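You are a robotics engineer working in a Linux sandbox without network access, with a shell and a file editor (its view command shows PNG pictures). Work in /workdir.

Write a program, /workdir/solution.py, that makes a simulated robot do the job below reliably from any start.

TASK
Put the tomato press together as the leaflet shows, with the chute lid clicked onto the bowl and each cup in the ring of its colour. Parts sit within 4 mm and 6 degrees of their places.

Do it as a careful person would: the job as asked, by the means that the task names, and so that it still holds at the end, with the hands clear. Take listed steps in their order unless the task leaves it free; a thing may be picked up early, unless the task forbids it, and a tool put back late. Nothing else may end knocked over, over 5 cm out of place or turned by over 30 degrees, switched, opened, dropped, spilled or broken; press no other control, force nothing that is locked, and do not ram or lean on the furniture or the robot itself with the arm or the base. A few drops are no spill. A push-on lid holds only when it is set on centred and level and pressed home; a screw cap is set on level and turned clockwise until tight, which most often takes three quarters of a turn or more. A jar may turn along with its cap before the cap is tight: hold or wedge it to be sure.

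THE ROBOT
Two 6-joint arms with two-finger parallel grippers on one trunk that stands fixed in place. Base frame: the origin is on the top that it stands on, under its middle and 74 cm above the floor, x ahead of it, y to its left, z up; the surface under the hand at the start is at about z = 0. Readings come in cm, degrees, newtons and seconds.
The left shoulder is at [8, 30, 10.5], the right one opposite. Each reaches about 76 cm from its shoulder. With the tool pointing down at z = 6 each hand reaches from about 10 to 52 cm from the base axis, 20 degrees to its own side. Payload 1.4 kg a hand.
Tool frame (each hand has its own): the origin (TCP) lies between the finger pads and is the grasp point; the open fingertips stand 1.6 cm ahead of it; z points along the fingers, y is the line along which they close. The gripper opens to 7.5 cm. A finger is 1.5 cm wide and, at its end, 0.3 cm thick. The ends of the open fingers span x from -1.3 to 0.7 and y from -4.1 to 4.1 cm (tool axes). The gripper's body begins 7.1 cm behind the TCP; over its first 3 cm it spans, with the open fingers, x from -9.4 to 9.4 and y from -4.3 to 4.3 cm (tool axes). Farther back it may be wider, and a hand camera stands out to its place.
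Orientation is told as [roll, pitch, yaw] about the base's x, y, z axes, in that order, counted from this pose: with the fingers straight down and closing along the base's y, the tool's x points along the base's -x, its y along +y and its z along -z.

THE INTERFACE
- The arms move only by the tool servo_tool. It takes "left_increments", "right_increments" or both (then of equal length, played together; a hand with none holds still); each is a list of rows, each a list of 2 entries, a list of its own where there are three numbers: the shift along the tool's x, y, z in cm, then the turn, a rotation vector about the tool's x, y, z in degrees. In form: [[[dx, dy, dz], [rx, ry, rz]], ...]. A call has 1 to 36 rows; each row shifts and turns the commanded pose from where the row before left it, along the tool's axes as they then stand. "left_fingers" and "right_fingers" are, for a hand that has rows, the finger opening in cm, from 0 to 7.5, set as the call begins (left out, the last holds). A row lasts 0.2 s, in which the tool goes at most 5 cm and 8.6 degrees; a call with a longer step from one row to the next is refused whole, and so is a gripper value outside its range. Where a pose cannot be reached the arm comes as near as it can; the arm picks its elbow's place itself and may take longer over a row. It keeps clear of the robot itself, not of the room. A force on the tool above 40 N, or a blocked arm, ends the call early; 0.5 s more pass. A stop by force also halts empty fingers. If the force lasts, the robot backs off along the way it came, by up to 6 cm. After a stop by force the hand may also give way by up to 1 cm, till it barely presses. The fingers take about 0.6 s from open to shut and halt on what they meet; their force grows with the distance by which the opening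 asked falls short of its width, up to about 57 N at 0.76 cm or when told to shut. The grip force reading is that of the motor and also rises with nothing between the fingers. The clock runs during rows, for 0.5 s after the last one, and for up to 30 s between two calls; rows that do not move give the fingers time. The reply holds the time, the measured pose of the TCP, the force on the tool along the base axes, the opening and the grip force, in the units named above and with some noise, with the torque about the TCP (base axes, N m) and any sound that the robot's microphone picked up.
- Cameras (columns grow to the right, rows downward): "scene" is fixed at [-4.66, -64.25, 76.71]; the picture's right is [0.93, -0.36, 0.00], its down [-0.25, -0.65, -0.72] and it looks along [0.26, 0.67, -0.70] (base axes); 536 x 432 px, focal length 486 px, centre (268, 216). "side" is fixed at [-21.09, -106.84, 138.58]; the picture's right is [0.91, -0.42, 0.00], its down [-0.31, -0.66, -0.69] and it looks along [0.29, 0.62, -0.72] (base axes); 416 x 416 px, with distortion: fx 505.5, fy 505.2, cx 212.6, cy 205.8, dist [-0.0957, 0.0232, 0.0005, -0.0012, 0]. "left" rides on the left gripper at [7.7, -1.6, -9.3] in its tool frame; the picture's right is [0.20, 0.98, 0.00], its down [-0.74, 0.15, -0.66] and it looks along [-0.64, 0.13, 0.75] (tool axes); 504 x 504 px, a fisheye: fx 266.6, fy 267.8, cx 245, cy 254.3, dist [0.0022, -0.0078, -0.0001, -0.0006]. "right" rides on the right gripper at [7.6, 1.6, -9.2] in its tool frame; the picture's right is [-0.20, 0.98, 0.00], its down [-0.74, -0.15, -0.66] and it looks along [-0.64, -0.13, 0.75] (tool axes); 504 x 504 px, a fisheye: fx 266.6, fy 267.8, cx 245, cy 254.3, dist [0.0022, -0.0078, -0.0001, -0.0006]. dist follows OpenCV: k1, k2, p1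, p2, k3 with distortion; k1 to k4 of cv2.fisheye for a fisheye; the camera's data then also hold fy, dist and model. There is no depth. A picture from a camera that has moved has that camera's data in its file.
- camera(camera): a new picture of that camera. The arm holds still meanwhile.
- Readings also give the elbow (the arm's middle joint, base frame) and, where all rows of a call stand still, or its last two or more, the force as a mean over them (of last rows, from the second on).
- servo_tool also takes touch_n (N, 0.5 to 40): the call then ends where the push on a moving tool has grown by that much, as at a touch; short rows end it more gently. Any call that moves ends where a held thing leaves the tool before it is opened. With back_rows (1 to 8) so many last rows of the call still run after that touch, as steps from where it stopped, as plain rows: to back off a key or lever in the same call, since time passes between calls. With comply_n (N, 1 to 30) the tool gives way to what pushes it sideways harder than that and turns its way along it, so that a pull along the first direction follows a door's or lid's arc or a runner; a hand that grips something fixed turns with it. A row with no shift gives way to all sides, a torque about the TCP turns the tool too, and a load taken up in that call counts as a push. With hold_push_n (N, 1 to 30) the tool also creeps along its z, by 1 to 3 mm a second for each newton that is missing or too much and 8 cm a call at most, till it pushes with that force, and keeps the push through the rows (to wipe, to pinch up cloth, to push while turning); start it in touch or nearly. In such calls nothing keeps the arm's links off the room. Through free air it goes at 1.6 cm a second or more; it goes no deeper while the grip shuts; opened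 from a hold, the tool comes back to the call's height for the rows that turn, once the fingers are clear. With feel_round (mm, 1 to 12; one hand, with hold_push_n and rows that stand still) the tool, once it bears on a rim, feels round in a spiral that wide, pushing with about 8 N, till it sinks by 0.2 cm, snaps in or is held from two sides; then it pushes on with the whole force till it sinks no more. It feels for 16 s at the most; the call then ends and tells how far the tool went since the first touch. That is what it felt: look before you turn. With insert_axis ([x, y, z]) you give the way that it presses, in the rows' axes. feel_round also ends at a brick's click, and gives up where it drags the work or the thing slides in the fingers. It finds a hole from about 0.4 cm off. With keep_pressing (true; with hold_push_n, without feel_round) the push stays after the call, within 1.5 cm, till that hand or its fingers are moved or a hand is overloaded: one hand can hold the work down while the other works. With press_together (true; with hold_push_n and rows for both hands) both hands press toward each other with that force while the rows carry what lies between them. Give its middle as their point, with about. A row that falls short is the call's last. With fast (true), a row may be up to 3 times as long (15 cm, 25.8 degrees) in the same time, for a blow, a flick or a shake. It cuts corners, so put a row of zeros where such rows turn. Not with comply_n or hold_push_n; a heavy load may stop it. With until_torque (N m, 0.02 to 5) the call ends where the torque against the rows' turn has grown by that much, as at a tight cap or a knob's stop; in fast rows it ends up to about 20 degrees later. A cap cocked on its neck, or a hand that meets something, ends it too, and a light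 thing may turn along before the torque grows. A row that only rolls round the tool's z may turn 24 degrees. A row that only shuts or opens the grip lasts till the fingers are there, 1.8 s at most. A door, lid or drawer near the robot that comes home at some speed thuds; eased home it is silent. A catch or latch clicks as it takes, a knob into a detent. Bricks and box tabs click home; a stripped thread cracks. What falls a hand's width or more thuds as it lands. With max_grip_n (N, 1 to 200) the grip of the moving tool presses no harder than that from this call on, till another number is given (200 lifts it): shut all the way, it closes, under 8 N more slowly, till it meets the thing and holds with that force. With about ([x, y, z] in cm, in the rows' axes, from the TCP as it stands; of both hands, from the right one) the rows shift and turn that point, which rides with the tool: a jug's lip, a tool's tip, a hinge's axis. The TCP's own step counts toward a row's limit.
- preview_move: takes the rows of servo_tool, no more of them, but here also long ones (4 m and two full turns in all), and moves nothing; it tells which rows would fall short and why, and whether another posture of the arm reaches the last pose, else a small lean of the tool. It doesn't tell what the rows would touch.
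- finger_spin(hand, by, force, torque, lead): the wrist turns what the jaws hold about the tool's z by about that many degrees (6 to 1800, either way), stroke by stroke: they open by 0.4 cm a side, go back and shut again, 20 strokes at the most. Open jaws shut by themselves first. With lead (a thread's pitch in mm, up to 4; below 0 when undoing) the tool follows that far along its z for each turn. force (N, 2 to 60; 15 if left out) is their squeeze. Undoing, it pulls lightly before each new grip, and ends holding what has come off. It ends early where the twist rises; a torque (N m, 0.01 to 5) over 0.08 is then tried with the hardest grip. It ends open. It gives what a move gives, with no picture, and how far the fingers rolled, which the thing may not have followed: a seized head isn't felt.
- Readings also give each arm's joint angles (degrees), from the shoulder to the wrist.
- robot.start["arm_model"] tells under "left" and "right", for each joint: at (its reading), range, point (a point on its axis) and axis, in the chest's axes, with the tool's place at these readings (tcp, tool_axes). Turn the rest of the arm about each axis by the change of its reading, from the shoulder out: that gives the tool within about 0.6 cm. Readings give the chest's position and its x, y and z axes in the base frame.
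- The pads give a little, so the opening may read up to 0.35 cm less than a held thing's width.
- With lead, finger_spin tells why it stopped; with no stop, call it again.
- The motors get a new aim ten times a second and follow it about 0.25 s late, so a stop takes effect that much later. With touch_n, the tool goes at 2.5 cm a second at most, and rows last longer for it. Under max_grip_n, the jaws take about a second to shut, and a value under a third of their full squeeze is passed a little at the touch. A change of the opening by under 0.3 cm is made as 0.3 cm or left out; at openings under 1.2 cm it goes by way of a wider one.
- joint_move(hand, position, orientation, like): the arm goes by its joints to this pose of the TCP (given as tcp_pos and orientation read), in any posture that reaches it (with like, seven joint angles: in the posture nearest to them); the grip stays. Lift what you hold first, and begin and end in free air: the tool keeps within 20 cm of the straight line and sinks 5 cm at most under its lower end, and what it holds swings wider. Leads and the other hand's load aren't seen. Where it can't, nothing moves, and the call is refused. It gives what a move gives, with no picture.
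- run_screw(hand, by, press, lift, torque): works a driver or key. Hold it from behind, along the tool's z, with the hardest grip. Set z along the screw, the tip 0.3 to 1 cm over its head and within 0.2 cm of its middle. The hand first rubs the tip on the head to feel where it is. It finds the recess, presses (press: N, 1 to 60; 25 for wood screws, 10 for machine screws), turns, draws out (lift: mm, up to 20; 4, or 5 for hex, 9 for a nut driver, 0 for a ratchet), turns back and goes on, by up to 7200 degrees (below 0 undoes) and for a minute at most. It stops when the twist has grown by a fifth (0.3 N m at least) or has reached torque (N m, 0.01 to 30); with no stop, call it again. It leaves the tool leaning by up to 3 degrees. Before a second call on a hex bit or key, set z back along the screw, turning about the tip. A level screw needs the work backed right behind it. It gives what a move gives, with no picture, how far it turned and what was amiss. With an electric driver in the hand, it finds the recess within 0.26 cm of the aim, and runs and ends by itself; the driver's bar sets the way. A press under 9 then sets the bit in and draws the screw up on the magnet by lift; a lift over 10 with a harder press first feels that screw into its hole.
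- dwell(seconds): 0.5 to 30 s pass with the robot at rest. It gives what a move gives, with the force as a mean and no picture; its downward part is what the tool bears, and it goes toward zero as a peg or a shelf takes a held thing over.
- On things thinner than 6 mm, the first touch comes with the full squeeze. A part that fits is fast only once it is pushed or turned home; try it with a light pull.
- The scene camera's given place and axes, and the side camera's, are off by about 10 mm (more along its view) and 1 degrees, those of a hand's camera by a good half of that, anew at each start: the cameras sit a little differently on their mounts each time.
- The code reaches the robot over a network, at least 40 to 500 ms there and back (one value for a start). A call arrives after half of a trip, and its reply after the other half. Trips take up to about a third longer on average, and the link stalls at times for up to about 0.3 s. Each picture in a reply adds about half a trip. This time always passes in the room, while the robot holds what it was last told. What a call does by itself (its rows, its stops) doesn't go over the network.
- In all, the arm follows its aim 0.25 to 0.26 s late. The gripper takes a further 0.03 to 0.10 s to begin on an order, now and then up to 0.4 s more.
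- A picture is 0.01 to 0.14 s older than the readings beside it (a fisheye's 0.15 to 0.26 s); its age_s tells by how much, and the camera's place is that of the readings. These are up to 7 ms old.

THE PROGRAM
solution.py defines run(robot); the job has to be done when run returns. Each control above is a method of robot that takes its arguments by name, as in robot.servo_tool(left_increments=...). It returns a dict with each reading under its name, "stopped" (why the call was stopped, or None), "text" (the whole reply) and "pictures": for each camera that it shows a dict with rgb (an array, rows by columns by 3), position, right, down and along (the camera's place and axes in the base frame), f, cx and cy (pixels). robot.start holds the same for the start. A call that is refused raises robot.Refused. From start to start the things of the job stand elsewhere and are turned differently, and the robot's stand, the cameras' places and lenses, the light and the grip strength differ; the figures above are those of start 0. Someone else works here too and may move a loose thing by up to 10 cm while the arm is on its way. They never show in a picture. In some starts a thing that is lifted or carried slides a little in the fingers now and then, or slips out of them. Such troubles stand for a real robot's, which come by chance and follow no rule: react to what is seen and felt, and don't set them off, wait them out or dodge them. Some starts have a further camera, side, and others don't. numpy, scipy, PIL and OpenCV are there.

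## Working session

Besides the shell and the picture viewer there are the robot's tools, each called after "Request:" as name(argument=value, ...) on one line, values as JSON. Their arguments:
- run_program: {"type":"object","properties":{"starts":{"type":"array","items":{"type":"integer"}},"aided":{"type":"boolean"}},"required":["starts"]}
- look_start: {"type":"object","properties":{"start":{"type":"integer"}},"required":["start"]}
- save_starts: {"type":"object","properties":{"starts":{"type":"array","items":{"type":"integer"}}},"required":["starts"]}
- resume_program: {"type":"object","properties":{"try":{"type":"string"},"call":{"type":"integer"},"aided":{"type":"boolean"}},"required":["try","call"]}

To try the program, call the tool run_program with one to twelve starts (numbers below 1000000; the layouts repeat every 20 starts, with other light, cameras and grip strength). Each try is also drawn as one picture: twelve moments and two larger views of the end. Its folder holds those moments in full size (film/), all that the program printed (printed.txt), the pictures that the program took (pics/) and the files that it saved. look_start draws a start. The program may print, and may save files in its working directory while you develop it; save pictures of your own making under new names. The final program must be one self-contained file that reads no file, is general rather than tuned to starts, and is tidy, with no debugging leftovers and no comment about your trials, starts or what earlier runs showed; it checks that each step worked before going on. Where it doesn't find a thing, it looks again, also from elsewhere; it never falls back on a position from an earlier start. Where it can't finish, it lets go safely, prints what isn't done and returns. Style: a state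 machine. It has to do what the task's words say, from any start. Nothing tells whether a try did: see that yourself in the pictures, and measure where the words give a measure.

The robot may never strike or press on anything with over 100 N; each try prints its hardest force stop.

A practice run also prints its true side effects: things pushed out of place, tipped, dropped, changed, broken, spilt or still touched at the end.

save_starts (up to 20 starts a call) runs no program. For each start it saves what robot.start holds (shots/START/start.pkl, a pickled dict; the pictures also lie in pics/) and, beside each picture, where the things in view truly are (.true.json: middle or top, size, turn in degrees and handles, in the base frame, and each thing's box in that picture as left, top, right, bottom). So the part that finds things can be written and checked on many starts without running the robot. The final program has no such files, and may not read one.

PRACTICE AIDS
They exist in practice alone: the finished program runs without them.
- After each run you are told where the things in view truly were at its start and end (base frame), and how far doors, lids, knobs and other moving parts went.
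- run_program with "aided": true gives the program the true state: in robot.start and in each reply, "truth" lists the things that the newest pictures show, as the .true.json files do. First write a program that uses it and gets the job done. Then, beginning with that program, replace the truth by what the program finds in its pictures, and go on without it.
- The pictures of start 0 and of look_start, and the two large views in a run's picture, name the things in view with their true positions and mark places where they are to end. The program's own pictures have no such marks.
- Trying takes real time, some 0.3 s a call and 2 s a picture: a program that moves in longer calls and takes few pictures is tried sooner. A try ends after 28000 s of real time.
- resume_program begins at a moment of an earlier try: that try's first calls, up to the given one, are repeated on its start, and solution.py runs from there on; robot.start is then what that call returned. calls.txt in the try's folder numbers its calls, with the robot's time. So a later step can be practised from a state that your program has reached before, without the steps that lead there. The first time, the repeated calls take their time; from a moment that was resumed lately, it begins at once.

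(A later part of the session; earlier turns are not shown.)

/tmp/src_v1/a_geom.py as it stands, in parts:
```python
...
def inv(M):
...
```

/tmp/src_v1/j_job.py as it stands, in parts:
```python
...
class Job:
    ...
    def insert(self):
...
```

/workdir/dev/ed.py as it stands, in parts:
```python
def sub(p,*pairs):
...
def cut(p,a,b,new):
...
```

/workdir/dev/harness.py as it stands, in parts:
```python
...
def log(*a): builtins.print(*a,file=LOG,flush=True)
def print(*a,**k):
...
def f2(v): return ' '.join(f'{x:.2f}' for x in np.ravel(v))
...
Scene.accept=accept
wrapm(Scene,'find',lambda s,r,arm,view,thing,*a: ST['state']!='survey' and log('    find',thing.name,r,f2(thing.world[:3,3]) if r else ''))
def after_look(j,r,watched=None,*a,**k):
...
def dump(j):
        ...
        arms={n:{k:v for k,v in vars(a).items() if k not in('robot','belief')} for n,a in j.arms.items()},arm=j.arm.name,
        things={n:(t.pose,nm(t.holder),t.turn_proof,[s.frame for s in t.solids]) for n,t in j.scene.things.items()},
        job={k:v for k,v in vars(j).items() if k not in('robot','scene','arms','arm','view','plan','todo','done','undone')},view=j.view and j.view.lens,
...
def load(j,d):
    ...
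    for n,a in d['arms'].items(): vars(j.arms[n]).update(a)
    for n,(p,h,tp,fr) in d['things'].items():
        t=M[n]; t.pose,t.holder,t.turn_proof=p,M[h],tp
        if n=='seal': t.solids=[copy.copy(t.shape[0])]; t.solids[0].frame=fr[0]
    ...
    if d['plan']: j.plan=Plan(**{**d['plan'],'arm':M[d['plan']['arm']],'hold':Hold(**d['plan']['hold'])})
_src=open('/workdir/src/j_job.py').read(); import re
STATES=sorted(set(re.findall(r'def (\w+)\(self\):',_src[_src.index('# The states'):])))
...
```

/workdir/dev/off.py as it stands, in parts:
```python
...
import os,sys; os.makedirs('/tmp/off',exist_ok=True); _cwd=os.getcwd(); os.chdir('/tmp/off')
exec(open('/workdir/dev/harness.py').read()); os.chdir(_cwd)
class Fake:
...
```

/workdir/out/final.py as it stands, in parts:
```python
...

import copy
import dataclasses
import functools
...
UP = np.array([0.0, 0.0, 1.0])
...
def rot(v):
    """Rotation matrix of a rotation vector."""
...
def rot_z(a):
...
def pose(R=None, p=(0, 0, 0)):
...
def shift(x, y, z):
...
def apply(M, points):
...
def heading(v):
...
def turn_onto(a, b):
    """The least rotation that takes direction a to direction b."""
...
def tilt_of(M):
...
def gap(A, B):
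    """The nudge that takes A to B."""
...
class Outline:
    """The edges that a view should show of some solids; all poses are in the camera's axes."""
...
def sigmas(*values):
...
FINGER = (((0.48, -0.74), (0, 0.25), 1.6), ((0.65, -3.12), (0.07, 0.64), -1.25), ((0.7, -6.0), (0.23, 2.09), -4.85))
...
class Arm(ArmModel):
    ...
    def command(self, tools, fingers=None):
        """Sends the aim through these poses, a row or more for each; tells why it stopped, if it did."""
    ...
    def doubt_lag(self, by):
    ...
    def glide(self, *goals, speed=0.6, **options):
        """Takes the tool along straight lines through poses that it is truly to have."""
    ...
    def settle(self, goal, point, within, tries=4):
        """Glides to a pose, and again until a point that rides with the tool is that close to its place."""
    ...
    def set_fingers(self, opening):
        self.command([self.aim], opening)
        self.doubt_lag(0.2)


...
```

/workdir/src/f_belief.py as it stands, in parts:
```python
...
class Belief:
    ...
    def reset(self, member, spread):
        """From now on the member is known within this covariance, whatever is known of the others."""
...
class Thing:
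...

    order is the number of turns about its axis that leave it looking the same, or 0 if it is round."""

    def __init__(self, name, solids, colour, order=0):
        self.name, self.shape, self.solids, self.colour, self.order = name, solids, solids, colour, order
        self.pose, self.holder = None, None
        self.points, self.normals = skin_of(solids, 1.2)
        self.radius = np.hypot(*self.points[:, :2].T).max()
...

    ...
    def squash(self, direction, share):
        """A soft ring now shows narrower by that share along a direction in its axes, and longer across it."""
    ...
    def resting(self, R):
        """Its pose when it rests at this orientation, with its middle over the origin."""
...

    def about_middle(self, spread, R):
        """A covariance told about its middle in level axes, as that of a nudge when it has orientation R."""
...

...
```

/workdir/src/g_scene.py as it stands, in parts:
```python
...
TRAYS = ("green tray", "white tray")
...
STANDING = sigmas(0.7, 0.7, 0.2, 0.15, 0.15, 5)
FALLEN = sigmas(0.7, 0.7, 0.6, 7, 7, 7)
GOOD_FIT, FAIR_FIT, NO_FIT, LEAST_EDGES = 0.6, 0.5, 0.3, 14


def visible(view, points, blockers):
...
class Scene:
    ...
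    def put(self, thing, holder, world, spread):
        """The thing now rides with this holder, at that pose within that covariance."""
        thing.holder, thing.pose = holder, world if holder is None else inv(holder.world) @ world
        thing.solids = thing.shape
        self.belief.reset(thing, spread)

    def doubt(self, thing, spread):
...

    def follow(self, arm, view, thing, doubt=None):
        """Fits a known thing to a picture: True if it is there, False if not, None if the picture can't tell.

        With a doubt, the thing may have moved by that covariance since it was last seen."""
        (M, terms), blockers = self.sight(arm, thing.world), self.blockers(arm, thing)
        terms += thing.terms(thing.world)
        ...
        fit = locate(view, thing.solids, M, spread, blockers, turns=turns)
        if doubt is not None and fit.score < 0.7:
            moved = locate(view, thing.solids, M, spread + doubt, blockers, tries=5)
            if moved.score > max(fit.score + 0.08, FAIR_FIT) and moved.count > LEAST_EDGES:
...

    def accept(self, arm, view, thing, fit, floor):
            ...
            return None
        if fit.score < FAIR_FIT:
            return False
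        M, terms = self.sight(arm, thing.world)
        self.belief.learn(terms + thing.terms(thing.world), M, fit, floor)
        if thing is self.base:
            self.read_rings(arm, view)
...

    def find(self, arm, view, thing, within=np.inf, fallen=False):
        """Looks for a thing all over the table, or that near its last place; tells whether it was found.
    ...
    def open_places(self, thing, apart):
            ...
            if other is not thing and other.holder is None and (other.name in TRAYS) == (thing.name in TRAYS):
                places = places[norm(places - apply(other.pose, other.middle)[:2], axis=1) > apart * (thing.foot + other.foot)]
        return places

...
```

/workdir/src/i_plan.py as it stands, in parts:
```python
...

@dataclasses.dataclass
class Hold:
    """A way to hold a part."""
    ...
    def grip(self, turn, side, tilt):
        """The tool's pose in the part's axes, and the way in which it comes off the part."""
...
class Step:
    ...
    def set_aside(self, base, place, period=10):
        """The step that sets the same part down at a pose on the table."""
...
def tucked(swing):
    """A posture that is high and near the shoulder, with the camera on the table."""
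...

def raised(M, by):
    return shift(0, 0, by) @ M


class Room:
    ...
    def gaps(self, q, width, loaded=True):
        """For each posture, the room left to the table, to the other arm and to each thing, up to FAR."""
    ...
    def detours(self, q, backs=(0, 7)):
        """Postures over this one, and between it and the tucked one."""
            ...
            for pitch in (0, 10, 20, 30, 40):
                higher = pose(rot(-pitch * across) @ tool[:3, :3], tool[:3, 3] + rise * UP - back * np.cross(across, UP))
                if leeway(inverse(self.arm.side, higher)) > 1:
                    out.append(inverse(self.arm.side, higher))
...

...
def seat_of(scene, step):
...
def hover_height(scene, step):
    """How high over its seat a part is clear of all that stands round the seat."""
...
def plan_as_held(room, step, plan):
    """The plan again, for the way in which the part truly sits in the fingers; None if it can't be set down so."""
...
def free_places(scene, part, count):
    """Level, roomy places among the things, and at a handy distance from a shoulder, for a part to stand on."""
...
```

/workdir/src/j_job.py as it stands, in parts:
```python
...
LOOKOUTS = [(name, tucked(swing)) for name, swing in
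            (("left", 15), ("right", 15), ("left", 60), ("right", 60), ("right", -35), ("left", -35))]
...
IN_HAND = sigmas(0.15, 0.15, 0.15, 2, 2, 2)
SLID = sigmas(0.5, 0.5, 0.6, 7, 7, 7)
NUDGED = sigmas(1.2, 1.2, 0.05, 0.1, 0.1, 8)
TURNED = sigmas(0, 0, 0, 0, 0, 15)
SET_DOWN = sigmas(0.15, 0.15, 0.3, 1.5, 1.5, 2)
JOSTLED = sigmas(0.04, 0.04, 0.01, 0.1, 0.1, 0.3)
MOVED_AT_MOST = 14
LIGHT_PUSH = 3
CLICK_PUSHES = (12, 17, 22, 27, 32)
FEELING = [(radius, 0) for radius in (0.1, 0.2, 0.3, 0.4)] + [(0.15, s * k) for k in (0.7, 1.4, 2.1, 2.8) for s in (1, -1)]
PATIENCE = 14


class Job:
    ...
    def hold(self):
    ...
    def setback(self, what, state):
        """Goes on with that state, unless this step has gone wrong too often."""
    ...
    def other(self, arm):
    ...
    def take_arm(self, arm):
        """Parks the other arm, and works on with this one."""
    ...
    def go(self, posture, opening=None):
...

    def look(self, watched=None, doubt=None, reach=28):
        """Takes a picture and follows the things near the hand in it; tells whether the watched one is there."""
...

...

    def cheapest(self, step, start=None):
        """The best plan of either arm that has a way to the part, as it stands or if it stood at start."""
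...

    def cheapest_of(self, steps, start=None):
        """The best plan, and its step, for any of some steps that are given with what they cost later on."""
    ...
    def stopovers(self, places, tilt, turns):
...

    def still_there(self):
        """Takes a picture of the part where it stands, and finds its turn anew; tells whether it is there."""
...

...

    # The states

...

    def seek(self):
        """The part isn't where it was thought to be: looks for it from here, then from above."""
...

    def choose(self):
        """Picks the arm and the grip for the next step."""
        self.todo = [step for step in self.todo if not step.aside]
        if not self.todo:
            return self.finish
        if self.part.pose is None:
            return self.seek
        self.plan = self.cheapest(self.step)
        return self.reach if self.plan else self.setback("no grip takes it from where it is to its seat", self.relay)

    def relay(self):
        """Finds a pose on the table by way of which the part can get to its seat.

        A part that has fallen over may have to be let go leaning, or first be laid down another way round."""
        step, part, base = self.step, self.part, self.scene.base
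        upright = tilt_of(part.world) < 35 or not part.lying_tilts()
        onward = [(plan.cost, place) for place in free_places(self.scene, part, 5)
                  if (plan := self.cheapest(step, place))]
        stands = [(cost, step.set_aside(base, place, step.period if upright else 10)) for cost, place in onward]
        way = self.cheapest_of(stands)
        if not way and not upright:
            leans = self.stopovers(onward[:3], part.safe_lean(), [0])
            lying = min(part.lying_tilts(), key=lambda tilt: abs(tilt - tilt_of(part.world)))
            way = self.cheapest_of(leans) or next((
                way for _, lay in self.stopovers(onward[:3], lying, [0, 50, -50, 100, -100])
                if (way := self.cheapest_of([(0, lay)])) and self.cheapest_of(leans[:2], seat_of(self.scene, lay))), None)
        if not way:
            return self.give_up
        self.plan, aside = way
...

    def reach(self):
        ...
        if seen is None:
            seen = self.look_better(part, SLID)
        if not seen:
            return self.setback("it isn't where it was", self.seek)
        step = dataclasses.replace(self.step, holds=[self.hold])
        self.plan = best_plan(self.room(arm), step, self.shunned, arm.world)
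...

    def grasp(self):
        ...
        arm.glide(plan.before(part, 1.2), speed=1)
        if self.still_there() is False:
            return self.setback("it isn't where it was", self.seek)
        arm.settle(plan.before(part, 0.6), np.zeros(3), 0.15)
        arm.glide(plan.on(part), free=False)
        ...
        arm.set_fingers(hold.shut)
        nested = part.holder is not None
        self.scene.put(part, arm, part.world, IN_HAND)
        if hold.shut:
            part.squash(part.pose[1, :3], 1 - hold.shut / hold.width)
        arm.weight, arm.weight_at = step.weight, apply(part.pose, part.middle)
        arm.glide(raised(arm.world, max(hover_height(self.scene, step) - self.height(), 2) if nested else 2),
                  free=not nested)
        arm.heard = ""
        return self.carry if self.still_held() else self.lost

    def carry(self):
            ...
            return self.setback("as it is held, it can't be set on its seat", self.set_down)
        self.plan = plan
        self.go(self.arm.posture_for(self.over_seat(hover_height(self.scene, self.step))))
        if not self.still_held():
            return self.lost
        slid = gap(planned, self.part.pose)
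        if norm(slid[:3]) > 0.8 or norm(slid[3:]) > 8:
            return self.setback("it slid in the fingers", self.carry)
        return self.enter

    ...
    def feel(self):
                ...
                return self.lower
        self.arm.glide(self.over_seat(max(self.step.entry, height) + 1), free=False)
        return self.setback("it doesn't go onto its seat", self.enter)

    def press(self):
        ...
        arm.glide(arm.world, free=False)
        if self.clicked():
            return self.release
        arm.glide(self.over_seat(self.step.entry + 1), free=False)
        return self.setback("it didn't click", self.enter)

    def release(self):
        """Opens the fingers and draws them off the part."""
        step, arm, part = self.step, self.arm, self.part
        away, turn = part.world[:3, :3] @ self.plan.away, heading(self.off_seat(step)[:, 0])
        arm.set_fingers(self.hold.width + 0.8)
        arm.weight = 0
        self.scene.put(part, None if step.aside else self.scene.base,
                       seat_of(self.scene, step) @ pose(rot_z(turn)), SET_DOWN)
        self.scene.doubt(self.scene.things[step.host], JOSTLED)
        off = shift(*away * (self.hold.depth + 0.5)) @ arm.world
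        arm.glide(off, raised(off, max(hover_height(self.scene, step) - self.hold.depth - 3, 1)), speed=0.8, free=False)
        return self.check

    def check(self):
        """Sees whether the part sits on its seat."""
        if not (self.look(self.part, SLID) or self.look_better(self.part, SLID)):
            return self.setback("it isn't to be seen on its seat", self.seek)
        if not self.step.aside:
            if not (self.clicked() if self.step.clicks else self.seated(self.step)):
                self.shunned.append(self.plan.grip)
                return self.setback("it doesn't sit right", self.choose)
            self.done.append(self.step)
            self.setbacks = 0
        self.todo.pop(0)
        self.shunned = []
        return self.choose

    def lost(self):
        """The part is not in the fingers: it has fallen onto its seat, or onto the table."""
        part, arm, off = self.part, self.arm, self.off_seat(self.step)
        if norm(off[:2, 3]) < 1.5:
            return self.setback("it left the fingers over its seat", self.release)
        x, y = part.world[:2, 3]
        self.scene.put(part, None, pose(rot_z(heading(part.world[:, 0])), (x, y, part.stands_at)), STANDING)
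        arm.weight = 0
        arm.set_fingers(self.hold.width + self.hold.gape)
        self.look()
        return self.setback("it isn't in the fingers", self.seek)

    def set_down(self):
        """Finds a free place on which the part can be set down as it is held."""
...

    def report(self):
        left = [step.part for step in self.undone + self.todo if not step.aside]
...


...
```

```bash
cd /workdir/dev; cat > e1.py <<'EOF'
from ed import *
sub('src/a_geom.py','import copy\n','import contextlib\nimport copy\n')
sub('src/f_belief.py',
"        self.pose, self.holder = None, None\n","        self.pose, self.holder, self.astray = None, None, False\n",
"""    def about_middle(self, spread, R):""","""    def stood_up(self):
        \"\"\"The pose in which it would stand on the table, right under its present place.\"\"\"
        world = self.world
        return pose(turn_onto(world[:3, 2], UP) @ world[:3, :3], (*world[:2, 3], self.stands_at))

    def about_middle(self, spread, R):""",
"""    order is the number of turns about its axis that leave it looking the same, or 0 if it is round.\"\"\"""",
"""    order is the number of turns about its axis that leave it looking the same, or 0 if it is round.
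    It is astray while the pictures show that it isn't at that pose.\"\"\"""")
sub('src/g_scene.py',
"""FALLEN = sigmas(0.7, 0.7, 0.6, 7, 7, 7)
""","""FALLEN = sigmas(0.7, 0.7, 0.6, 7, 7, 7)
NUDGED = sigmas(1.2, 1.2, 0.05, 0.1, 0.1, 8)
SLID = sigmas(0.5, 0.5, 0.6, 7, 7, 7)
""",
"""        thing.solids = thing.shape
        self.belief.reset(thing, spread)
""","""        thing.solids, thing.astray = thing.shape, False
        self.belief.reset(thing, spread)

    def loose(self, thing):
        \"\"\"Whether it stands free on the table or in a ring, so that someone may move it.\"\"\"
        return thing.name not in TRAYS and (thing.holder is None or thing.holder is self.base and thing.pose[2, 3] < 2)

    def astray(self):
        return [thing for thing in self.things.values() if thing.astray and self.loose(thing)]
""",
"""    def follow(self, arm, view, thing, doubt=None):
        \"\"\"Fits a known thing to a picture: True if it is there, False if not, None if the picture can't tell.

        With a doubt, the thing may have moved by that covariance since it was last seen.\"\"\"
""","""    def follow(self, arm, view, thing, unsure=False):
        \"\"\"Fits a known thing to a picture: True if it is there, False if not, None if the picture can't tell.

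        If unsure, the thing may have moved a little since it was last seen.\"\"\"
""",
"""        if doubt is not None and fit.score < 0.7:
""","""        if unsure and fit.score < 0.7:
            doubt = SLID if thing.holder else thing.about_middle(NUDGED, thing.world[:3, :3])
            doubt = doubt + SLID * (thing.holder is None and tilt_of(thing.world) > 4)
""",
"""        if fit.score < FAIR_FIT:
            return False
        M, terms""","""        if fit.score < FAIR_FIT:
            thing.astray |= fit.count > 2 * LEAST_EDGES and (fit.score < NO_FIT or thing is self.base)
            return False
        thing.astray = False
        M, terms""",
"""                places = places[norm(places - apply(other.pose, other.middle)[:2], axis=1) > apart * (thing.foot + other.foot)]
""","""                away = norm(places - apply(other.pose, other.middle)[:2], axis=1)
                places = places[away > apart * (thing.foot + other.foot)]
""")
sub('src/h_arm.py',"""        self.command([self.aim], opening)
        self.doubt_lag(0.2)
""","""        if self.command([self.aim], opening):
            self.command([self.aim], opening)
        self.doubt_lag(0.2)
""")
sub('src/i_plan.py','''@dataclasses.dataclass
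class Step:''','''@dataclasses.dataclass(eq=False)
class Step:''',
'''def raised(M, by):''','''def facing(arm, thing):
    """The tucked posture that is swung toward a thing."""
    return tucked(np.clip(-arm.side * heading((thing.world - arm.root)[:2, 3]), -80, 60))


def raised(M, by):''',
'''                higher = pose(rot(-pitch * across) @ tool[:3, :3], tool[:3, 3] + rise * UP - back * np.cross(across, UP))
''','''                place = tool[:3, 3] + rise * UP - back * np.cross(across, UP)
                higher = pose(rot(-pitch * across) @ tool[:3, :3], place)
''')
sub('src/j_job.py',
"""SLID = sigmas(0.5, 0.5, 0.6, 7, 7, 7)
NUDGED = sigmas(1.2, 1.2, 0.05, 0.1, 0.1, 8)
""","",
"MOVED_AT_MOST = 14\n","MOVED_AT_MOST = 14\nSQUASH = 0.04\n")
cut('src/j_job.py','    def look(self, watched=None','    def cheapest(self, step, start',
'''    def lift(self):
        """Raises the hand a little, or from the seat until the part in it is clear of all round the seat."""
        nested = self.holding and norm(self.off_seat(self.step)[:2, 3]) < 2
        rise = max(hover_height(self.scene, self.step) - self.height(), 2) if nested else 2
        self.arm.glide(raised(self.arm.world, rise), free=not nested)

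    def look(self, watched=None, reach=28):
        """Takes a picture and follows the things near the hand in it; tells whether the watched one is there."""
        scene, arm = self.scene, self.arm
        self.view, missed = arm.look(), []
        seen = None if watched is None else scene.follow(arm, self.view, watched, unsure=True)
        for thing in scene.known():
            near = norm((thing.world - arm.world)[:3, 3]) < reach and (thing.name not in TRAYS or reach > 50)
            if near and thing is not watched and scene.follow(arm, self.view, thing) is False:
                missed.append(thing)
        for thing in missed:
            if thing.astray and scene.follow(arm, self.view, thing, unsure=True):
                continue
            if thing.holder is None and thing.name not in TRAYS:
                scene.find(arm, self.view, thing, MOVED_AT_MOST)
        return seen

    def look_better(self, thing):
        """Looks at a thing from that posture close by which shows most of it."""
        arm, here, room = self.arm, self.arm.q, self.room(self.arm)
        postures, shown = np.array(room.detours(here, (-6, -3, 0, 5))), []
        postures = postures[room.gaps(postures, arm.width).min(1) > 1.5]
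        for arm.q in postures:
            M, blockers = inv(arm.camera) @ thing.world, self.scene.blockers(arm, thing)
            shown.append(Outline(self.view, thing.solids, M, blockers).weight.sum())
        arm.q = here
        if shown:
            self.go(postures[np.argmax(shown)])
        return self.look(thing)

    def search(self, thing):
        """Looks for a thing in the last picture, from above, and from the lookouts; tells whether it was found."""
        scene, known = self.scene, thing.pose is not None
        if known and scene.find(self.arm, self.view, thing, MOVED_AT_MOST, fallen=True):
            return True
        lookouts = [(self.arm.name, facing(self.arm, thing))] if known else []
        lookouts += [(name, posture) for name, posture in LOOKOUTS if name == self.arm.name]
        lookouts += [(name, posture) for name, posture in LOOKOUTS if name != self.arm.name and not self.holding]
        for name, posture in lookouts:
            self.take_arm(self.arms[name])
            self.go(posture)
            if self.look(thing if known else None, reach=60) or scene.find(self.arm, self.view, thing, fallen=True):
                return True
        return False

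''')
cut('src/j_job.py','    def still_there(self):','    # The states',
'''    def disturbed(self):
        """The finished steps whose parts have been moved off their seats since."""
        parts = [self.scene.things[step.part] for step in self.done]
        return [step for step, part in zip(self.done, parts)
                if part.pose is None or part.holder is None and not self.seated(step)]

    def still_there(self):
        """Takes a picture of the part where it stands, and finds its turn anew; tells whether it is there."""
        if self.part.features:
            self.scene.doubt(self.part, TURNED)
        return self.look(self.part)

    def still_held(self):
        """Takes a picture; tells whether it and the fingers' opening show the part in the hand."""
        seen = self.look(self.part)
        slid = norm((self.part.pose @ self.plan.grip)[:3, 3])
        if self.hold.shut:
            return seen is not False and slid < 1.2
        return 0.3 * self.hold.width < self.arm.width < self.hold.width + 0.8

    def missing(self, what):
        """Goes on to seek the part."""
        self.part.holder, self.part.pose, self.part.astray = None, self.part.world, True
        return self.setback(what, self.seek)

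''')
cut('src/j_job.py','    def seek(self):','    def relay(self):',
'''    def choose(self):
        """Picks the next step, and the arm and the grip for it."""
        again = self.disturbed()
        self.done = [step for step in self.done if step not in again]
        self.todo = again + [step for step in self.todo if not step.aside]
        if self.todo and self.part.pose is None:
            self.part.astray = True
        if self.scene.astray():
            return self.seek
        if not self.todo:
            return self.finish
        self.plan = self.cheapest(self.step)
        return self.reach if self.plan else self.setback("no grip takes it from where it is to its seat", self.relay)

    def seek(self):
        """Seeks the things that aren't where they were thought to be; with a part in the hand, only the base."""
        base = self.scene.base
        for thing in [base] if self.holding else self.scene.astray():
            if thing.astray and not self.search(thing):
                print(f"The {thing.name} was not found.")
                thing.astray = False
                if thing is not base:
                    thing.pose = thing.holder = None
                if thing is base or self.todo and thing is self.part:
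                    return self.give_up
        return self.carry if self.holding else self.choose

''')
sub('src/j_job.py',
'''            seen = self.look_better(part, SLID)
        if not seen:
            return self.setback("it isn't where it was", self.seek)
''','''            seen = self.look_better(part)
        if not seen:
            return self.missing("it isn't where it was")
''',
'''        if self.still_there() is False:
            return self.setback("it isn't where it was", self.seek)
''','''        if self.still_there() is False:
            return self.missing("it isn't where it was")
''',
'''        nested = part.holder is not None
''','',
'''            part.squash(part.pose[1, :3], 1 - hold.shut / hold.width)
''','''            part.squash(part.pose[1, :3], SQUASH)
''',
'''        arm.glide(raised(arm.world, max(hover_height(self.scene, step) - self.height(), 2) if nested else 2),
                  free=not nested)
''','''        self.lift()
''',
'''        if not self.still_held():
            return self.lost
        slid = gap(planned, self.part.pose)
''','''        if not self.still_held():
            return self.lost
        if self.scene.base.astray or norm((seat_of(self.scene, self.step) - seat)[:3, 3]) > 3:
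            return self.setback("the base has been moved", self.seek)
        slid = gap(planned, self.part.pose)
''',
'''        self.plan = plan
        self.go(''','''        self.plan, seat = plan, seat_of(self.scene, self.step)
        self.go(''',
'''        if not self.still_held():
            return self.lost
        arm.settle(self.over_seat(step.entry + 0.5), foot, 0.08)
''','''        if self.hold.shut and not step.aside:
            self.part.solids = self.part.shape
            self.scene.doubt(self.part, 3 * IN_HAND)
        seat = seat_of(self.scene, step)
        if not self.still_held():
            return self.lost
        if self.scene.base.astray or norm((seat_of(self.scene, step) - seat)[:3, 3]) > 1.5:
            self.lift()
            return self.setback("the base has been moved", self.seek)
        arm.settle(self.over_seat(step.entry + 0.5), self.part.pose[:3, 3], 0.08)
''',
'''        self.arm.glide(self.over_seat(max(self.step.entry, height) + 1), free=False)
        return self.setback("it doesn't go onto its seat", self.enter)
''','''        return self.setback("it doesn't go onto its seat", self.recover)
''',
'''        if self.clicked():
            return self.release
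        arm.glide(self.over_seat(self.step.entry + 1), free=False)
        return self.setback("it didn't click", self.enter)
''','''        return self.release if self.clicked() else self.setback("it didn't click", self.recover)
''')
cut('src/j_job.py','    def release(self):','    def report(self):',
'''    def release(self):
        """Opens the fingers and draws them off the part."""
        step, arm, part, scene = self.step, self.arm, self.part, self.scene
        away, turn = part.world[:3, :3] @ self.plan.away, heading(self.off_seat(step)[:, 0])
        rise = max(hover_height(scene, step) - self.height() - self.hold.depth - 3, 1)
        arm.set_fingers(self.hold.width + 0.8)
        arm.weight = 0
        scene.put(part, None if step.aside else scene.base, seat_of(scene, step) @ pose(rot_z(turn)), SET_DOWN)
        if 4 < tilt_of(part.world) < 35 and step.aside:
            scene.put(part, None, part.stood_up(), STANDING)
        scene.doubt(scene.things[step.host], JOSTLED)
        off = shift(*away * (self.hold.depth + 0.5)) @ arm.world
        with contextlib.suppress(Stopped):
            arm.glide(off, raised(off, rise), speed=0.8, free=False)
        return self.check

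    def check(self):
        """Sees whether the part sits on its seat."""
        if not (self.look(self.part) or self.look_better(self.part)):
            return self.missing("it isn't to be seen on its seat")
        if not self.step.aside:
            if not (self.clicked() if self.step.clicks else self.seated(self.step)):
                self.shunned.append(self.plan.grip)
                return self.setback("it doesn't sit right", self.choose)
            self.done.append(self.step)
            self.setbacks = 0
        self.todo.pop(0)
        self.shunned = []
        return self.choose

    def lost(self):
        """The part is not in the fingers: it has fallen onto its seat, or onto the table."""
        part, arm = self.part, self.arm
        if norm(self.off_seat(self.step)[:2, 3]) < 1.5:
            return self.setback("it left the fingers over its seat", self.release)
        self.scene.put(part, None, part.stood_up(), STANDING)
        arm.weight = 0
        arm.set_fingers(self.hold.width + self.hold.gape)
        self.look()
        return self.missing("it isn't in the fingers")

    def set_down(self):
        """Finds a free place on which the part can be set down, upright or else as it is held."""
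        part, places = self.part, free_places(self.scene, self.part, 8)
        if self.step.aside and len(self.todo) > 1:
            self.todo.pop(0)
        for place in places + [shift(*place[:3, 3]) @ part.resting(part.world[:3, :3]) for place in places]:
            aside = self.step.set_aside(self.scene.base, place)
            if plan_as_held(self.room(self.arm), aside, self.plan):
                self.todo.insert(0, aside)
                return self.carry
        return self.report

    def recover(self):
        """The hand rises, looks, and takes the step up again; what keeps going wrong is tried with another grip."""
        with contextlib.suppress(Stopped):
            self.lift()
        if self.lookouts is not None:
            return self.survey
        if not self.holding:
            self.look()
            self.shunned += [self.plan.grip] if self.plan else []
            return self.choose
        if not self.still_held():
            return self.lost
        if self.setbacks % TRIES_A_GRIP:
            return self.carry
        self.shunned.append(self.plan.grip)
        return self.set_down

    def give_up(self):
        """Leaves the rest undone; a part that is held is set down first."""
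        state = self.set_down() if self.holding else self.finish
        kept = 1 if state == self.carry else 0
        self.todo, self.undone = self.todo[:kept], self.undone + self.todo[kept:]
        return state

    def finish(self):
        """Both hands go clear, and a last look shows whether all is still in its place."""
        self.take_arm(self.arm)
        self.go(facing(self.arm, self.scene.base))
        self.look(reach=60)
        if not self.undone and (self.scene.astray() or self.disturbed()):
            return self.setback("Something has been moved.", self.choose)
        return self.report

''')
sub('src/j_job.py','PATIENCE = 14\n','TRIES_A_GRIP, PATIENCE = 4, 14\n')
sub('dev/harness.py',"(t.pose,nm(t.holder),t.turn_proof,[s.frame for s in t.solids])","(t.pose,nm(t.holder),t.turn_proof,[s.frame for s in t.solids],t.astray)",
"for n,(p,h,tp,fr) in d['things'].items():\n        t=M[n]; t.pose,t.holder,t.turn_proof=p,M[h],tp","for n,(p,h,tp,fr,*ast) in d['things'].items():\n        t=M[n]; t.pose,t.holder,t.turn_proof=p,M[h],tp; t.astray=bool(ast and ast[0])",
"lambda s,r,arm,view,thing,*a: ST['state']!='survey' and log('    find',thing.name,r,f2(thing.world[:3,3]) if r else '')","lambda s,r,arm,view,thing,*a,**k: ST['state']!='survey' and log('    find',thing.name,k or '',r,f2(thing.world[:3,3])+f' tilt {tilt_of(thing.world):.0f}' if r else '')")
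EOF
python e1.py; rm e1.py; cd ..; python dev/build.py; python -m pyflakes out/final.py 2>&1 | head; awk 'length>120' out/final.py; grep -n "copy\." src/*.py | head -3
```

```text
2151 lines
python3.13: No module named pyflakes
        self.points, self.tangents, self.n0, self.n1 = (v[which] for v in (self.points, self.tangents, self.n0, self.n1))
    levels = np.array([[(x, width / 2 + y, z) for x in (xs[0], np.mean(xs), xs[1]) for y in ys] for xs, ys, z in FINGER])
        Step("funnel", "lid", shift(0, 0, 7.2), 1.3, 0.5, [Hold((5.18, 3.6), 1.8, 0.25, 1.7, (-20, 0, 20, 40), lean=48)]),
FEELING = [(radius, 0) for radius in (0.1, 0.2, 0.3, 0.4)] + [(0.15, s * k) for k in (0.7, 1.4, 2.1, 2.8) for s in (1, -1)]
                if (way := self.cheapest_of([(0, lay)])) and self.cheapest_of(leans[:2], seat_of(self.scene, lay))), None)
src/b_shapes.py:215:    copies = [copy.copy(solid) for solid in solids]
```

```bash
cd /workdir/dev; cat > e1.py <<'EOF'
from ed import *
sub('src/j_job.py',
'''            if self.look(thing if known else None, reach=60) or scene.find(self.arm, self.view, thing, fallen=True):
''','''            seen = self.look(thing if known else None, reach=60)
            if scene.find(self.arm, self.view, thing, fallen=True) or seen:
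''',
'''FEELING = [(radius, 0) for radius in (0.1, 0.2, 0.3, 0.4)] + [(0.15, s * k) for k in (0.7, 1.4, 2.1, 2.8) for s in (1, -1)]
''','''FEELING = [(radius, 0) for radius in (0.1, 0.2, 0.3, 0.4)]
FEELING += [(0.15, sign * turn) for turn in (0.7, 1.4, 2.1, 2.8) for sign in (1, -1)]
''',
'''            way = self.cheapest_of(leans) or next((
                way for _, lay in self.stopovers(onward[:3], lying, [0, 50, -50, 100, -100])
                if (way := self.cheapest_of([(0, lay)])) and self.cheapest_of(leans[:2], seat_of(self.scene, lay))), None)
''','''            way = self.cheapest_of(leans)
            for _, lay in self.stopovers(onward[:3], lying, [0, 50, -50, 100, -100]):
                if not way and (plan := self.cheapest(lay)) and self.cheapest_of(leans[:2], seat_of(self.scene, lay)):
                    way = plan, lay
''')
sub('src/i_plan.py','''0.5, [Hold((5.18, 3.6), 1.8, 0.25, 1.7, (-20, 0, 20, 40), lean=48)]),''','''0.5,
             [Hold((5.18, 3.6), 1.8, 0.25, 1.7, (-20, 0, 20, 40), lean=48)]),''')
sub('src/e_kin.py','''    levels = np.array([[(x, width / 2 + y, z) for x in (xs[0], np.mean(xs), xs[1]) for y in ys] for xs, ys, z in FINGER])''','''    levels = np.array([[(x, width / 2 + y, z) for x in np.linspace(*xs, 3) for y in ys] for xs, ys, z in FINGER])''')
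sub('src/b_shapes.py','''        self.points, self.tangents, self.n0, self.n1 = (v[which] for v in (self.points, self.tangents, self.n0, self.n1))''','''        self.points, self.tangents = self.points[which], self.tangents[which]
        self.n0, self.n1 = self.n0[which], self.n1[which]''')
EOF
python e1.py; rm e1.py; cd ..; python dev/build.py; awk 'length>120' out/final.py; cd dev; export OMP_NUM_THREADS=1 OPENBLAS_NUM_THREADS=1; (python t13.py 1 5 16 & python t13.py 3 0 7; wait); cat stub.py; cmp stub.py ../solution.py
```

```text
2156 lines
1 red c r10 d0.0 c2.9 r131|green l20 d0.0 c3.0 r131|bowl l30 d0.0 c3.3 r121|seal l14 d0.3 c15.3 r222|cage l30 d1.1 c8.1 r121|sieve l30 d1.1 c8.4 r121|auger RELAY reach 12s|auger r0 d0.0 c4.1 r111|auger l30 d0.0 c3.9 r221|lid l40 d0.0 c2.5 r221|funne r51 d0.0 c4.5 r122|pushe l40 d0.3 c9.7 r131 36
3 red c r20 d0.0 c3.0 r131|green l10 d0.0 c2.9 r221|bowl l30 d0.0 c3.5 r121|seal RELAY reach 7s|seal l0 d0.3 c13.5 r132|seal l14 d0.3 c11.6 r222|cage l30 d1.1 c8.1 r121|sieve l30 d1.1 c8.0 r121|auger l30 d0.0 c4.5 r221|lid l40 d0.0 c2.4 r221|funne l51 d0.0 c4.4 r221|pushe l40 d0.3 c7.6 r131 38
5 red c r20 d0.0 c2.9 r121|green l10 d0.0 c3.1 r131|bowl l30 d0.0 c3.3 r121|seal l18 d0.3 c19.5 r222|cage l30 d1.1 c7.9 r121|sieve l30 d1.1 c8.1 r121|auger l40 d0.0 c5.8 r221|lid l40 d0.0 c2.4 r221|funne l51 d0.0 c4.5 r121|pushe l40 d0.3 c8.0 r131 27
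0 red c r10 d0.0 c3.0 r121|green l10 d0.0 c3.0 r231|bowl l30 d0.0 c3.2 r121|seal l14 d0.3 c16.1 r222|cage l30 d1.1 c8.0 r121|sieve l30 d1.1 c8.4 r121|auger r40 d0.0 c6.7 r121|lid l40 d0.0 c2.5 r221|funne l51 d0.0 c4.3 r221|pushe r60 d0.5 c9.9 rm31 29
7 red c r10 d0.0 c2.9 r131|green l10 d0.0 c3.0 r231|bowl l30 d0.0 c3.3 r121|seal l14 d0.3 c12.1 r132|cage l30 d1.1 c7.9 r121|sieve l30 d1.1 c8.3 r121|auger l50 d0.0 c6.2 r221|lid l40 d0.0 c2.5 r221|funne l51 d0.0 c4.3 r221|pushe l40 d0.3 c8.9 r131 32
16 red c r10 d0.0 c3.1 r121|green r10 d0.0 c2.6 r131|bowl RELAY reach 6s|bowl l15 d0.0 c2.8 r111|bowl r30 d0.0 c3.4 r121|seal r14 d0.3 c15.8 r232|cage r30 d1.1 c7.9 r221|sieve r30 d1.1 c7.8 r221|auger r30 d0.0 c3.8 r131|lid r40 d0.0 c2.2 r121|funne r51 d0.0 c4.3 r132|pushe r40 d0.3 c7.4 r231 42
import os
os.environ['OMP_NUM_THREADS']=os.environ['OPENBLAS_NUM_THREADS']='1'
exec(open('/workdir/dev/harness.py').read())
```

Request:
run_program(starts=[21,9,18,19,25,7], aided=true)

```text
start 21: the program ran to its end; ended at 728 s after 295 calls; force stops 0; side effects: none; picture: runs/019_start21/film.png
truly, at the start (base frame, cm): tomato press base middle [33.2, 8.8, 7.5], turned -86.0 degrees; green skin cup middle [29.0, -13.0, 3.9], turned -136.0 degrees; red sauce cup middle [27.8, -24.3, 3.9], turned -86.0 degrees; press bowl middle [35.0, 46.7, 3.5], turned -83.0 degrees; shaft seal middle [25.7, 26.6, 1.0], turned -17.0 degrees; wiper cage middle [36.2, 29.5, 3.6], turned -164.0 degrees; sieve basket middle [20.0, 46.5, 4.2], turned -83.0 degrees; press auger middle [18.1, -31.3, 3.7], turned 160.0 degrees; feed funnel middle [47.3, -34.6, 2.2], turned -105.0 degrees; tomato pusher middle [21.2, 36.2, 4.4], turned -83.0 degrees; chute lid middle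 [42.6, -15.8, 4.7], turned -86.0 degrees; white drying tray middle [36.4, -23.7, 0.6], turned -86.0 degrees; green drying tray middle [29.8, 38.8, 0.6], turned -83.0 degrees; press leaflet middle [60.1, 9.8, 13.3], turned -90.0 degrees
truly, at the end (base frame, cm): tomato press base middle [33.2, 8.8, 7.5], turned -86.0 degrees; green skin cup middle [26.5, 14.2, 4.0], turned -119.0 degrees; red sauce cup middle [27.3, 2.8, 4.0], turned -70.0 degrees; press bowl middle [35.8, 9.0, 13.1], turned -87.0 degrees; shaft seal middle [36.2, 9.0, 11.1], turned -88.0 degrees; wiper cage middle [36.4, 9.0, 13.7], turned -146.0 degrees; sieve basket middle [36.3, 8.9, 14.3], turned 165.0 degrees; press auger middle [36.2, 9.0, 15.6], turned -147.0 degrees; feed funnel middle [36.3, 9.1, 24.5], turned -9.0 degrees; tomato pusher middle [36.2, 9.1, 23.7], turned 132.0 degrees; chute lid middle [36.3, 9.1, 19.7], turned -67.0 degrees; green drying tray middle [29.8, 38.8, 0.6], turned -83.0 degrees; white drying tray middle [36.4, -23.7, 0.6], turned -86.0 degrees; press leaflet middle [60.1, 9.8, 13.3], turned -90.0 degrees
sieve: it isn't where it was
auger: no grip takes it from where it is to its seat
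auger: the arm was stopped: out of reach
auger: no grip takes it from where it is to its seat
pusher: no grip takes it from where it is to its seat
The press is put together.

start 9: the program ran to its end; ended at 605 s after 244 calls; force stops 0; side effects: none; picture: runs/019_start9/film.png
truly, at the start (base frame, cm): tomato press base middle [33.2, 8.8, 7.5], turned -86.0 degrees; green skin cup middle [27.5, -10.7, 3.9], turned 22.0 degrees; red sauce cup middle [25.9, -20.6, 3.9], turned -90.0 degrees; press bowl middle [36.2, 46.1, 3.5], turned -85.0 degrees; shaft seal middle [25.7, 27.3, 1.0], turned 31.0 degrees; wiper cage middle [38.4, 30.6, 3.6], turned -85.0 degrees; sieve basket middle [20.9, 48.5, 4.2], turned -16.0 degrees; press auger middle [23.4, -31.9, 4.1], turned -58.0 degrees; feed funnel middle [36.2, -30.3, 2.2], turned 87.0 degrees; tomato pusher middle [22.0, 36.0, 4.4], turned -85.0 degrees; chute lid middle [41.2, -13.2, 4.7], turned -90.0 degrees; white drying tray middle [34.4, -20.6, 0.6], turned -90.0 degrees; green drying tray middle [30.7, 38.4, 0.6], turned -85.0 degrees; press leaflet middle [60.4, 10.5, 13.3], turned -86.0 degrees
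truly, at the end (base frame, cm): tomato press base middle [33.2, 8.8, 7.5], turned -86.0 degrees; green skin cup middle [26.5, 14.1, 4.0], turned 30.0 degrees; red sauce cup middle [27.2, 2.8, 4.0], turned -85.0 degrees; press bowl middle [35.7, 9.0, 13.1], turned -87.0 degrees; shaft seal middle [36.2, 9.1, 11.1], turned 123.0 degrees; wiper cage middle [36.1, 9.0, 13.7], turned -87.0 degrees; sieve basket middle [36.3, 9.2, 14.3], turned -158.0 degrees; press auger middle [36.2, 9.0, 15.6], turned -25.0 degrees; feed funnel middle [36.1, 9.1, 24.5], turned 108.0 degrees; tomato pusher middle [36.0, 9.1, 23.7], turned 148.0 degrees; chute lid middle [36.1, 9.0, 19.7], turned -84.0 degrees; green drying tray middle [30.7, 38.4, 0.6], turned -85.0 degrees; white drying tray middle [34.4, -20.6, 0.6], turned -90.0 degrees; press leaflet middle [60.4, 10.5, 13.3], turned -86.0 degrees
seal: it doesn't sit right
seal: the arm was stopped: stopped in row 9 (left hand): the held thing left the tool; the commanded pose is now the measured one
seal: it left the fingers over its seat
The press is put together.

start 18: the program ran to its end; ended at 559 s after 240 calls; force stops 0; side effects: none; picture: runs/019_start18/film.png
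truly, at the start (base frame, cm): tomato press base middle [33.3, 18.6, 7.5], turned -87.0 degrees; green skin cup middle [26.9, -1.4, 3.9], turned -104.0 degrees; red sauce cup middle [27.0, -13.2, 3.9], turned -85.0 degrees; press bowl middle [35.3, 55.8, 3.5], turned -8.0 degrees; shaft seal middle [22.2, 38.0, 1.0], turned -88.0 degrees; wiper cage middle [32.8, 39.8, 3.6], turned 101.0 degrees; sieve basket middle [21.6, 56.8, 4.2], turned -88.0 degrees; press auger middle [8.7, -9.0, 3.7], turned -107.0 degrees; feed funnel middle [40.9, -23.1, 2.2], turned -162.0 degrees; tomato pusher middle [21.9, 46.4, 4.4], turned -88.0 degrees; chute lid middle [41.6, -4.4, 4.7], turned -85.0 degrees; green drying tray middle [30.7, 48.3, 0.6], turned -88.0 degrees; white drying tray middle [35.5, -12.4, 0.6], turned -85.0 degrees
truly, at the end (base frame, cm): tomato press base middle [33.3, 18.6, 7.5], turned -87.0 degrees; green skin cup middle [26.7, 24.1, 4.0], turned -82.0 degrees; red sauce cup middle [27.1, 12.5, 4.0], turned -95.0 degrees; press bowl middle [35.9, 18.7, 13.1], turned -87.0 degrees; shaft seal middle [36.2, 18.7, 11.1], turned -49.0 degrees; wiper cage middle [36.3, 18.7, 13.7], turned 92.0 degrees; sieve basket middle [36.1, 18.7, 14.3], turned 164.0 degrees; press auger middle [36.3, 18.7, 15.6], turned -27.0 degrees; feed funnel middle [36.4, 18.8, 24.5], turned -142.0 degrees; tomato pusher middle [36.5, 18.7, 23.7], turned 134.0 degrees; chute lid middle [36.4, 18.7, 19.7], turned -68.0 degrees; green drying tray middle [30.7, 48.3, 0.6], turned -88.0 degrees; white drying tray middle [35.5, -12.4, 0.6], turned -85.0 degrees; press leaflet middle [58.6, 30.6, 13.3], turned -87.0 degrees
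The press is put together.

start 19: the program ran to its end; ended at 703 s after 282 calls; force stops 0; side effects: none; picture: runs/019_start19/film.png
truly, at the start (base frame, cm): tomato press base middle [33.2, 8.8, 7.5], turned -86.0 degrees; green skin cup middle [26.2, -15.4, 3.9], turned -83.0 degrees; red sauce cup middle [30.4, -30.6, 3.9], turned 72.0 degrees; press bowl middle [37.6, 45.9, 3.5], turned -86.0 degrees; shaft seal middle [28.4, 25.3, 1.0], turned -175.0 degrees; wiper cage middle [39.4, 30.4, 3.6], turned -86.0 degrees; sieve basket middle [21.3, 49.1, 4.2], turned -111.0 degrees; press auger middle [16.2, -27.7, 3.7], turned -110.0 degrees; feed funnel middle [43.6, -31.1, 2.2], turned -83.0 degrees; tomato pusher middle [23.2, 36.2, 4.4], turned -86.0 degrees; chute lid middle [41.7, -16.0, 4.7], turned -83.0 degrees; white drying tray middle [35.9, -24.2, 0.6], turned -83.0 degrees; green drying tray middle [31.9, 38.3, 0.6], turned -86.0 degrees; press leaflet middle [59.3, 8.9, 13.3], turned -90.0 degrees
truly, at the end (base frame, cm): tomato press base middle [33.2, 8.8, 7.5], turned -86.0 degrees; green skin cup middle [26.5, 14.1, 4.0], turned -69.0 degrees; red sauce cup middle [27.1, 2.8, 4.0], turned 94.0 degrees; press bowl middle [35.7, 9.0, 13.1], turned -87.0 degrees; shaft seal middle [36.3, 9.0, 11.1], turned -115.0 degrees; wiper cage middle [36.3, 9.0, 13.7], turned -146.0 degrees; sieve basket middle [36.2, 9.2, 14.3], turned 110.0 degrees; press auger middle [36.2, 9.1, 15.6], turned -86.0 degrees; feed funnel middle [36.1, 9.0, 24.5], turned -78.0 degrees; tomato pusher middle [36.2, 9.1, 23.7], turned -119.0 degrees; chute lid middle [36.2, 9.0, 19.7], turned -65.0 degrees; white drying tray middle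 [35.9, -24.2, 0.6], turned -83.0 degrees; green drying tray middle [31.9, 38.3, 0.6], turned -86.0 degrees
seal: it left the fingers over its seat
seal: it isn't to be seen on its seat
auger: no grip takes it from where it is to its seat
auger: the arm was stopped: out of reach
auger: no grip takes it from where it is to its seat
The press is put together.

start 25: the program ran to its end; ended at 565 s after 250 calls; force stops 0; side effects: none; picture: runs/019_start25/film.png
truly, at the start (base frame, cm): tomato press base middle [32.3, 14.0, 7.5], turned -86.0 degrees; green skin cup middle [24.0, -11.4, 3.9], turned 67.0 degrees; red sauce cup middle [31.8, -29.9, 3.9], turned -170.0 degrees; press bowl middle [37.6, 50.9, 3.5], turned -86.0 degrees; shaft seal middle [22.1, 34.8, 1.0], turned -175.0 degrees; wiper cage middle [39.4, 35.4, 3.6], turned -86.0 degrees; sieve basket middle [22.6, 51.5, 4.2], turned -86.0 degrees; press auger middle [16.4, -24.1, 3.7], turned 120.0 degrees; feed funnel middle [47.4, -27.6, 2.2], turned -85.0 degrees; tomato pusher middle [23.2, 41.2, 4.4], turned -86.0 degrees; chute lid middle [41.4, -9.6, 4.7], turned -84.0 degrees; white drying tray middle [35.3, -17.6, 0.6], turned -84.0 degrees; green drying tray middle [31.9, 43.3, 0.6], turned -86.0 degrees; press leaflet middle [60.5, 16.1, 13.3], turned -91.0 degrees
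truly, at the end (base frame, cm): tomato press base middle [32.3, 14.0, 7.5], turned -86.0 degrees; green skin cup middle [25.6, 19.2, 4.0], turned 93.0 degrees; red sauce cup middle [26.4, 7.9, 4.0], turned -139.0 degrees; press bowl middle [34.9, 14.2, 13.1], turned -87.0 degrees; shaft seal middle [35.2, 14.1, 11.1], turned 106.0 degrees; wiper cage middle [35.5, 14.1, 13.7], turned -146.0 degrees; sieve basket middle [35.2, 14.2, 14.3], turned 146.0 degrees; press auger middle [35.3, 14.1, 15.6], turned -145.0 degrees; feed funnel middle [35.4, 14.2, 24.5], turned -95.0 degrees; tomato pusher middle [35.3, 14.2, 23.7], turned 139.0 degrees; chute lid middle [35.4, 14.2, 19.7], turned -69.0 degrees; green drying tray middle [31.9, 43.3, 0.6], turned -86.0 degrees; white drying tray middle [35.3, -17.6, 0.6], turned -84.0 degrees; press leaflet middle [60.5, 16.1, 13.3], turned -91.0 degrees
seal: no grip takes it from where it is to its seat
The press is put together.

start 7: the program ran to its end; ended at 609 s after 233 calls; force stops 0; side effects: none; picture: runs/019_start7/film.png
truly, at the start (base frame, cm): tomato press base middle [33.2, 8.8, 7.5], turned -86.0 degrees; green skin cup middle [25.9, -10.5, 3.9], turned 139.0 degrees; red sauce cup middle [25.7, -22.3, 3.9], turned -85.0 degrees; press bowl middle [37.6, 45.9, 3.5], turned -86.0 degrees; shaft seal middle [29.7, 34.4, 1.0], turned -93.0 degrees; wiper cage middle [39.4, 30.4, 3.6], turned -86.0 degrees; sieve basket middle [20.3, 49.3, 4.2], turned -2.0 degrees; press auger middle [23.3, -31.8, 4.1], turned -171.0 degrees; feed funnel middle [41.7, -28.7, 2.2], turned -85.0 degrees; tomato pusher middle [21.9, 37.6, 4.4], turned -37.0 degrees; chute lid middle [40.4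, -13.6, 4.7], turned -85.0 degrees; white drying tray middle [34.2, -21.6, 0.6], turned -85.0 degrees; green drying tray middle [31.9, 38.3, 0.6], turned -86.0 degrees; press leaflet middle [60.4, 10.5, 13.3], turned -86.0 degrees
truly, at the end (base frame, cm): tomato press base middle [33.2, 8.8, 7.5], turned -86.0 degrees; green skin cup middle [26.4, 14.3, 4.0], turned 157.0 degrees; red sauce cup middle [27.1, 2.7, 4.0], turned -97.0 degrees; press bowl middle [35.9, 9.0, 13.1], turned -87.0 degrees; shaft seal middle [36.2, 9.1, 11.1], turned -131.0 degrees; wiper cage middle [36.3, 9.0, 13.7], turned -87.0 degrees; sieve basket middle [36.1, 9.1, 14.3], turned -139.0 degrees; press auger middle [36.2, 9.0, 15.6], turned -26.0 degrees; feed funnel middle [36.2, 9.1, 24.5], turned -79.0 degrees; tomato pusher middle [36.4, 9.0, 23.7], turned -165.0 degrees; chute lid middle [36.3, 9.0, 19.7], turned -78.0 degrees; green drying tray middle [31.9, 38.3, 0.6], turned -86.0 degrees; white drying tray middle [34.2, -21.6, 0.6], turned -85.0 degrees; press leaflet middle [60.4, 10.5, 13.3], turned -86.0 degrees
The press is put together.
```

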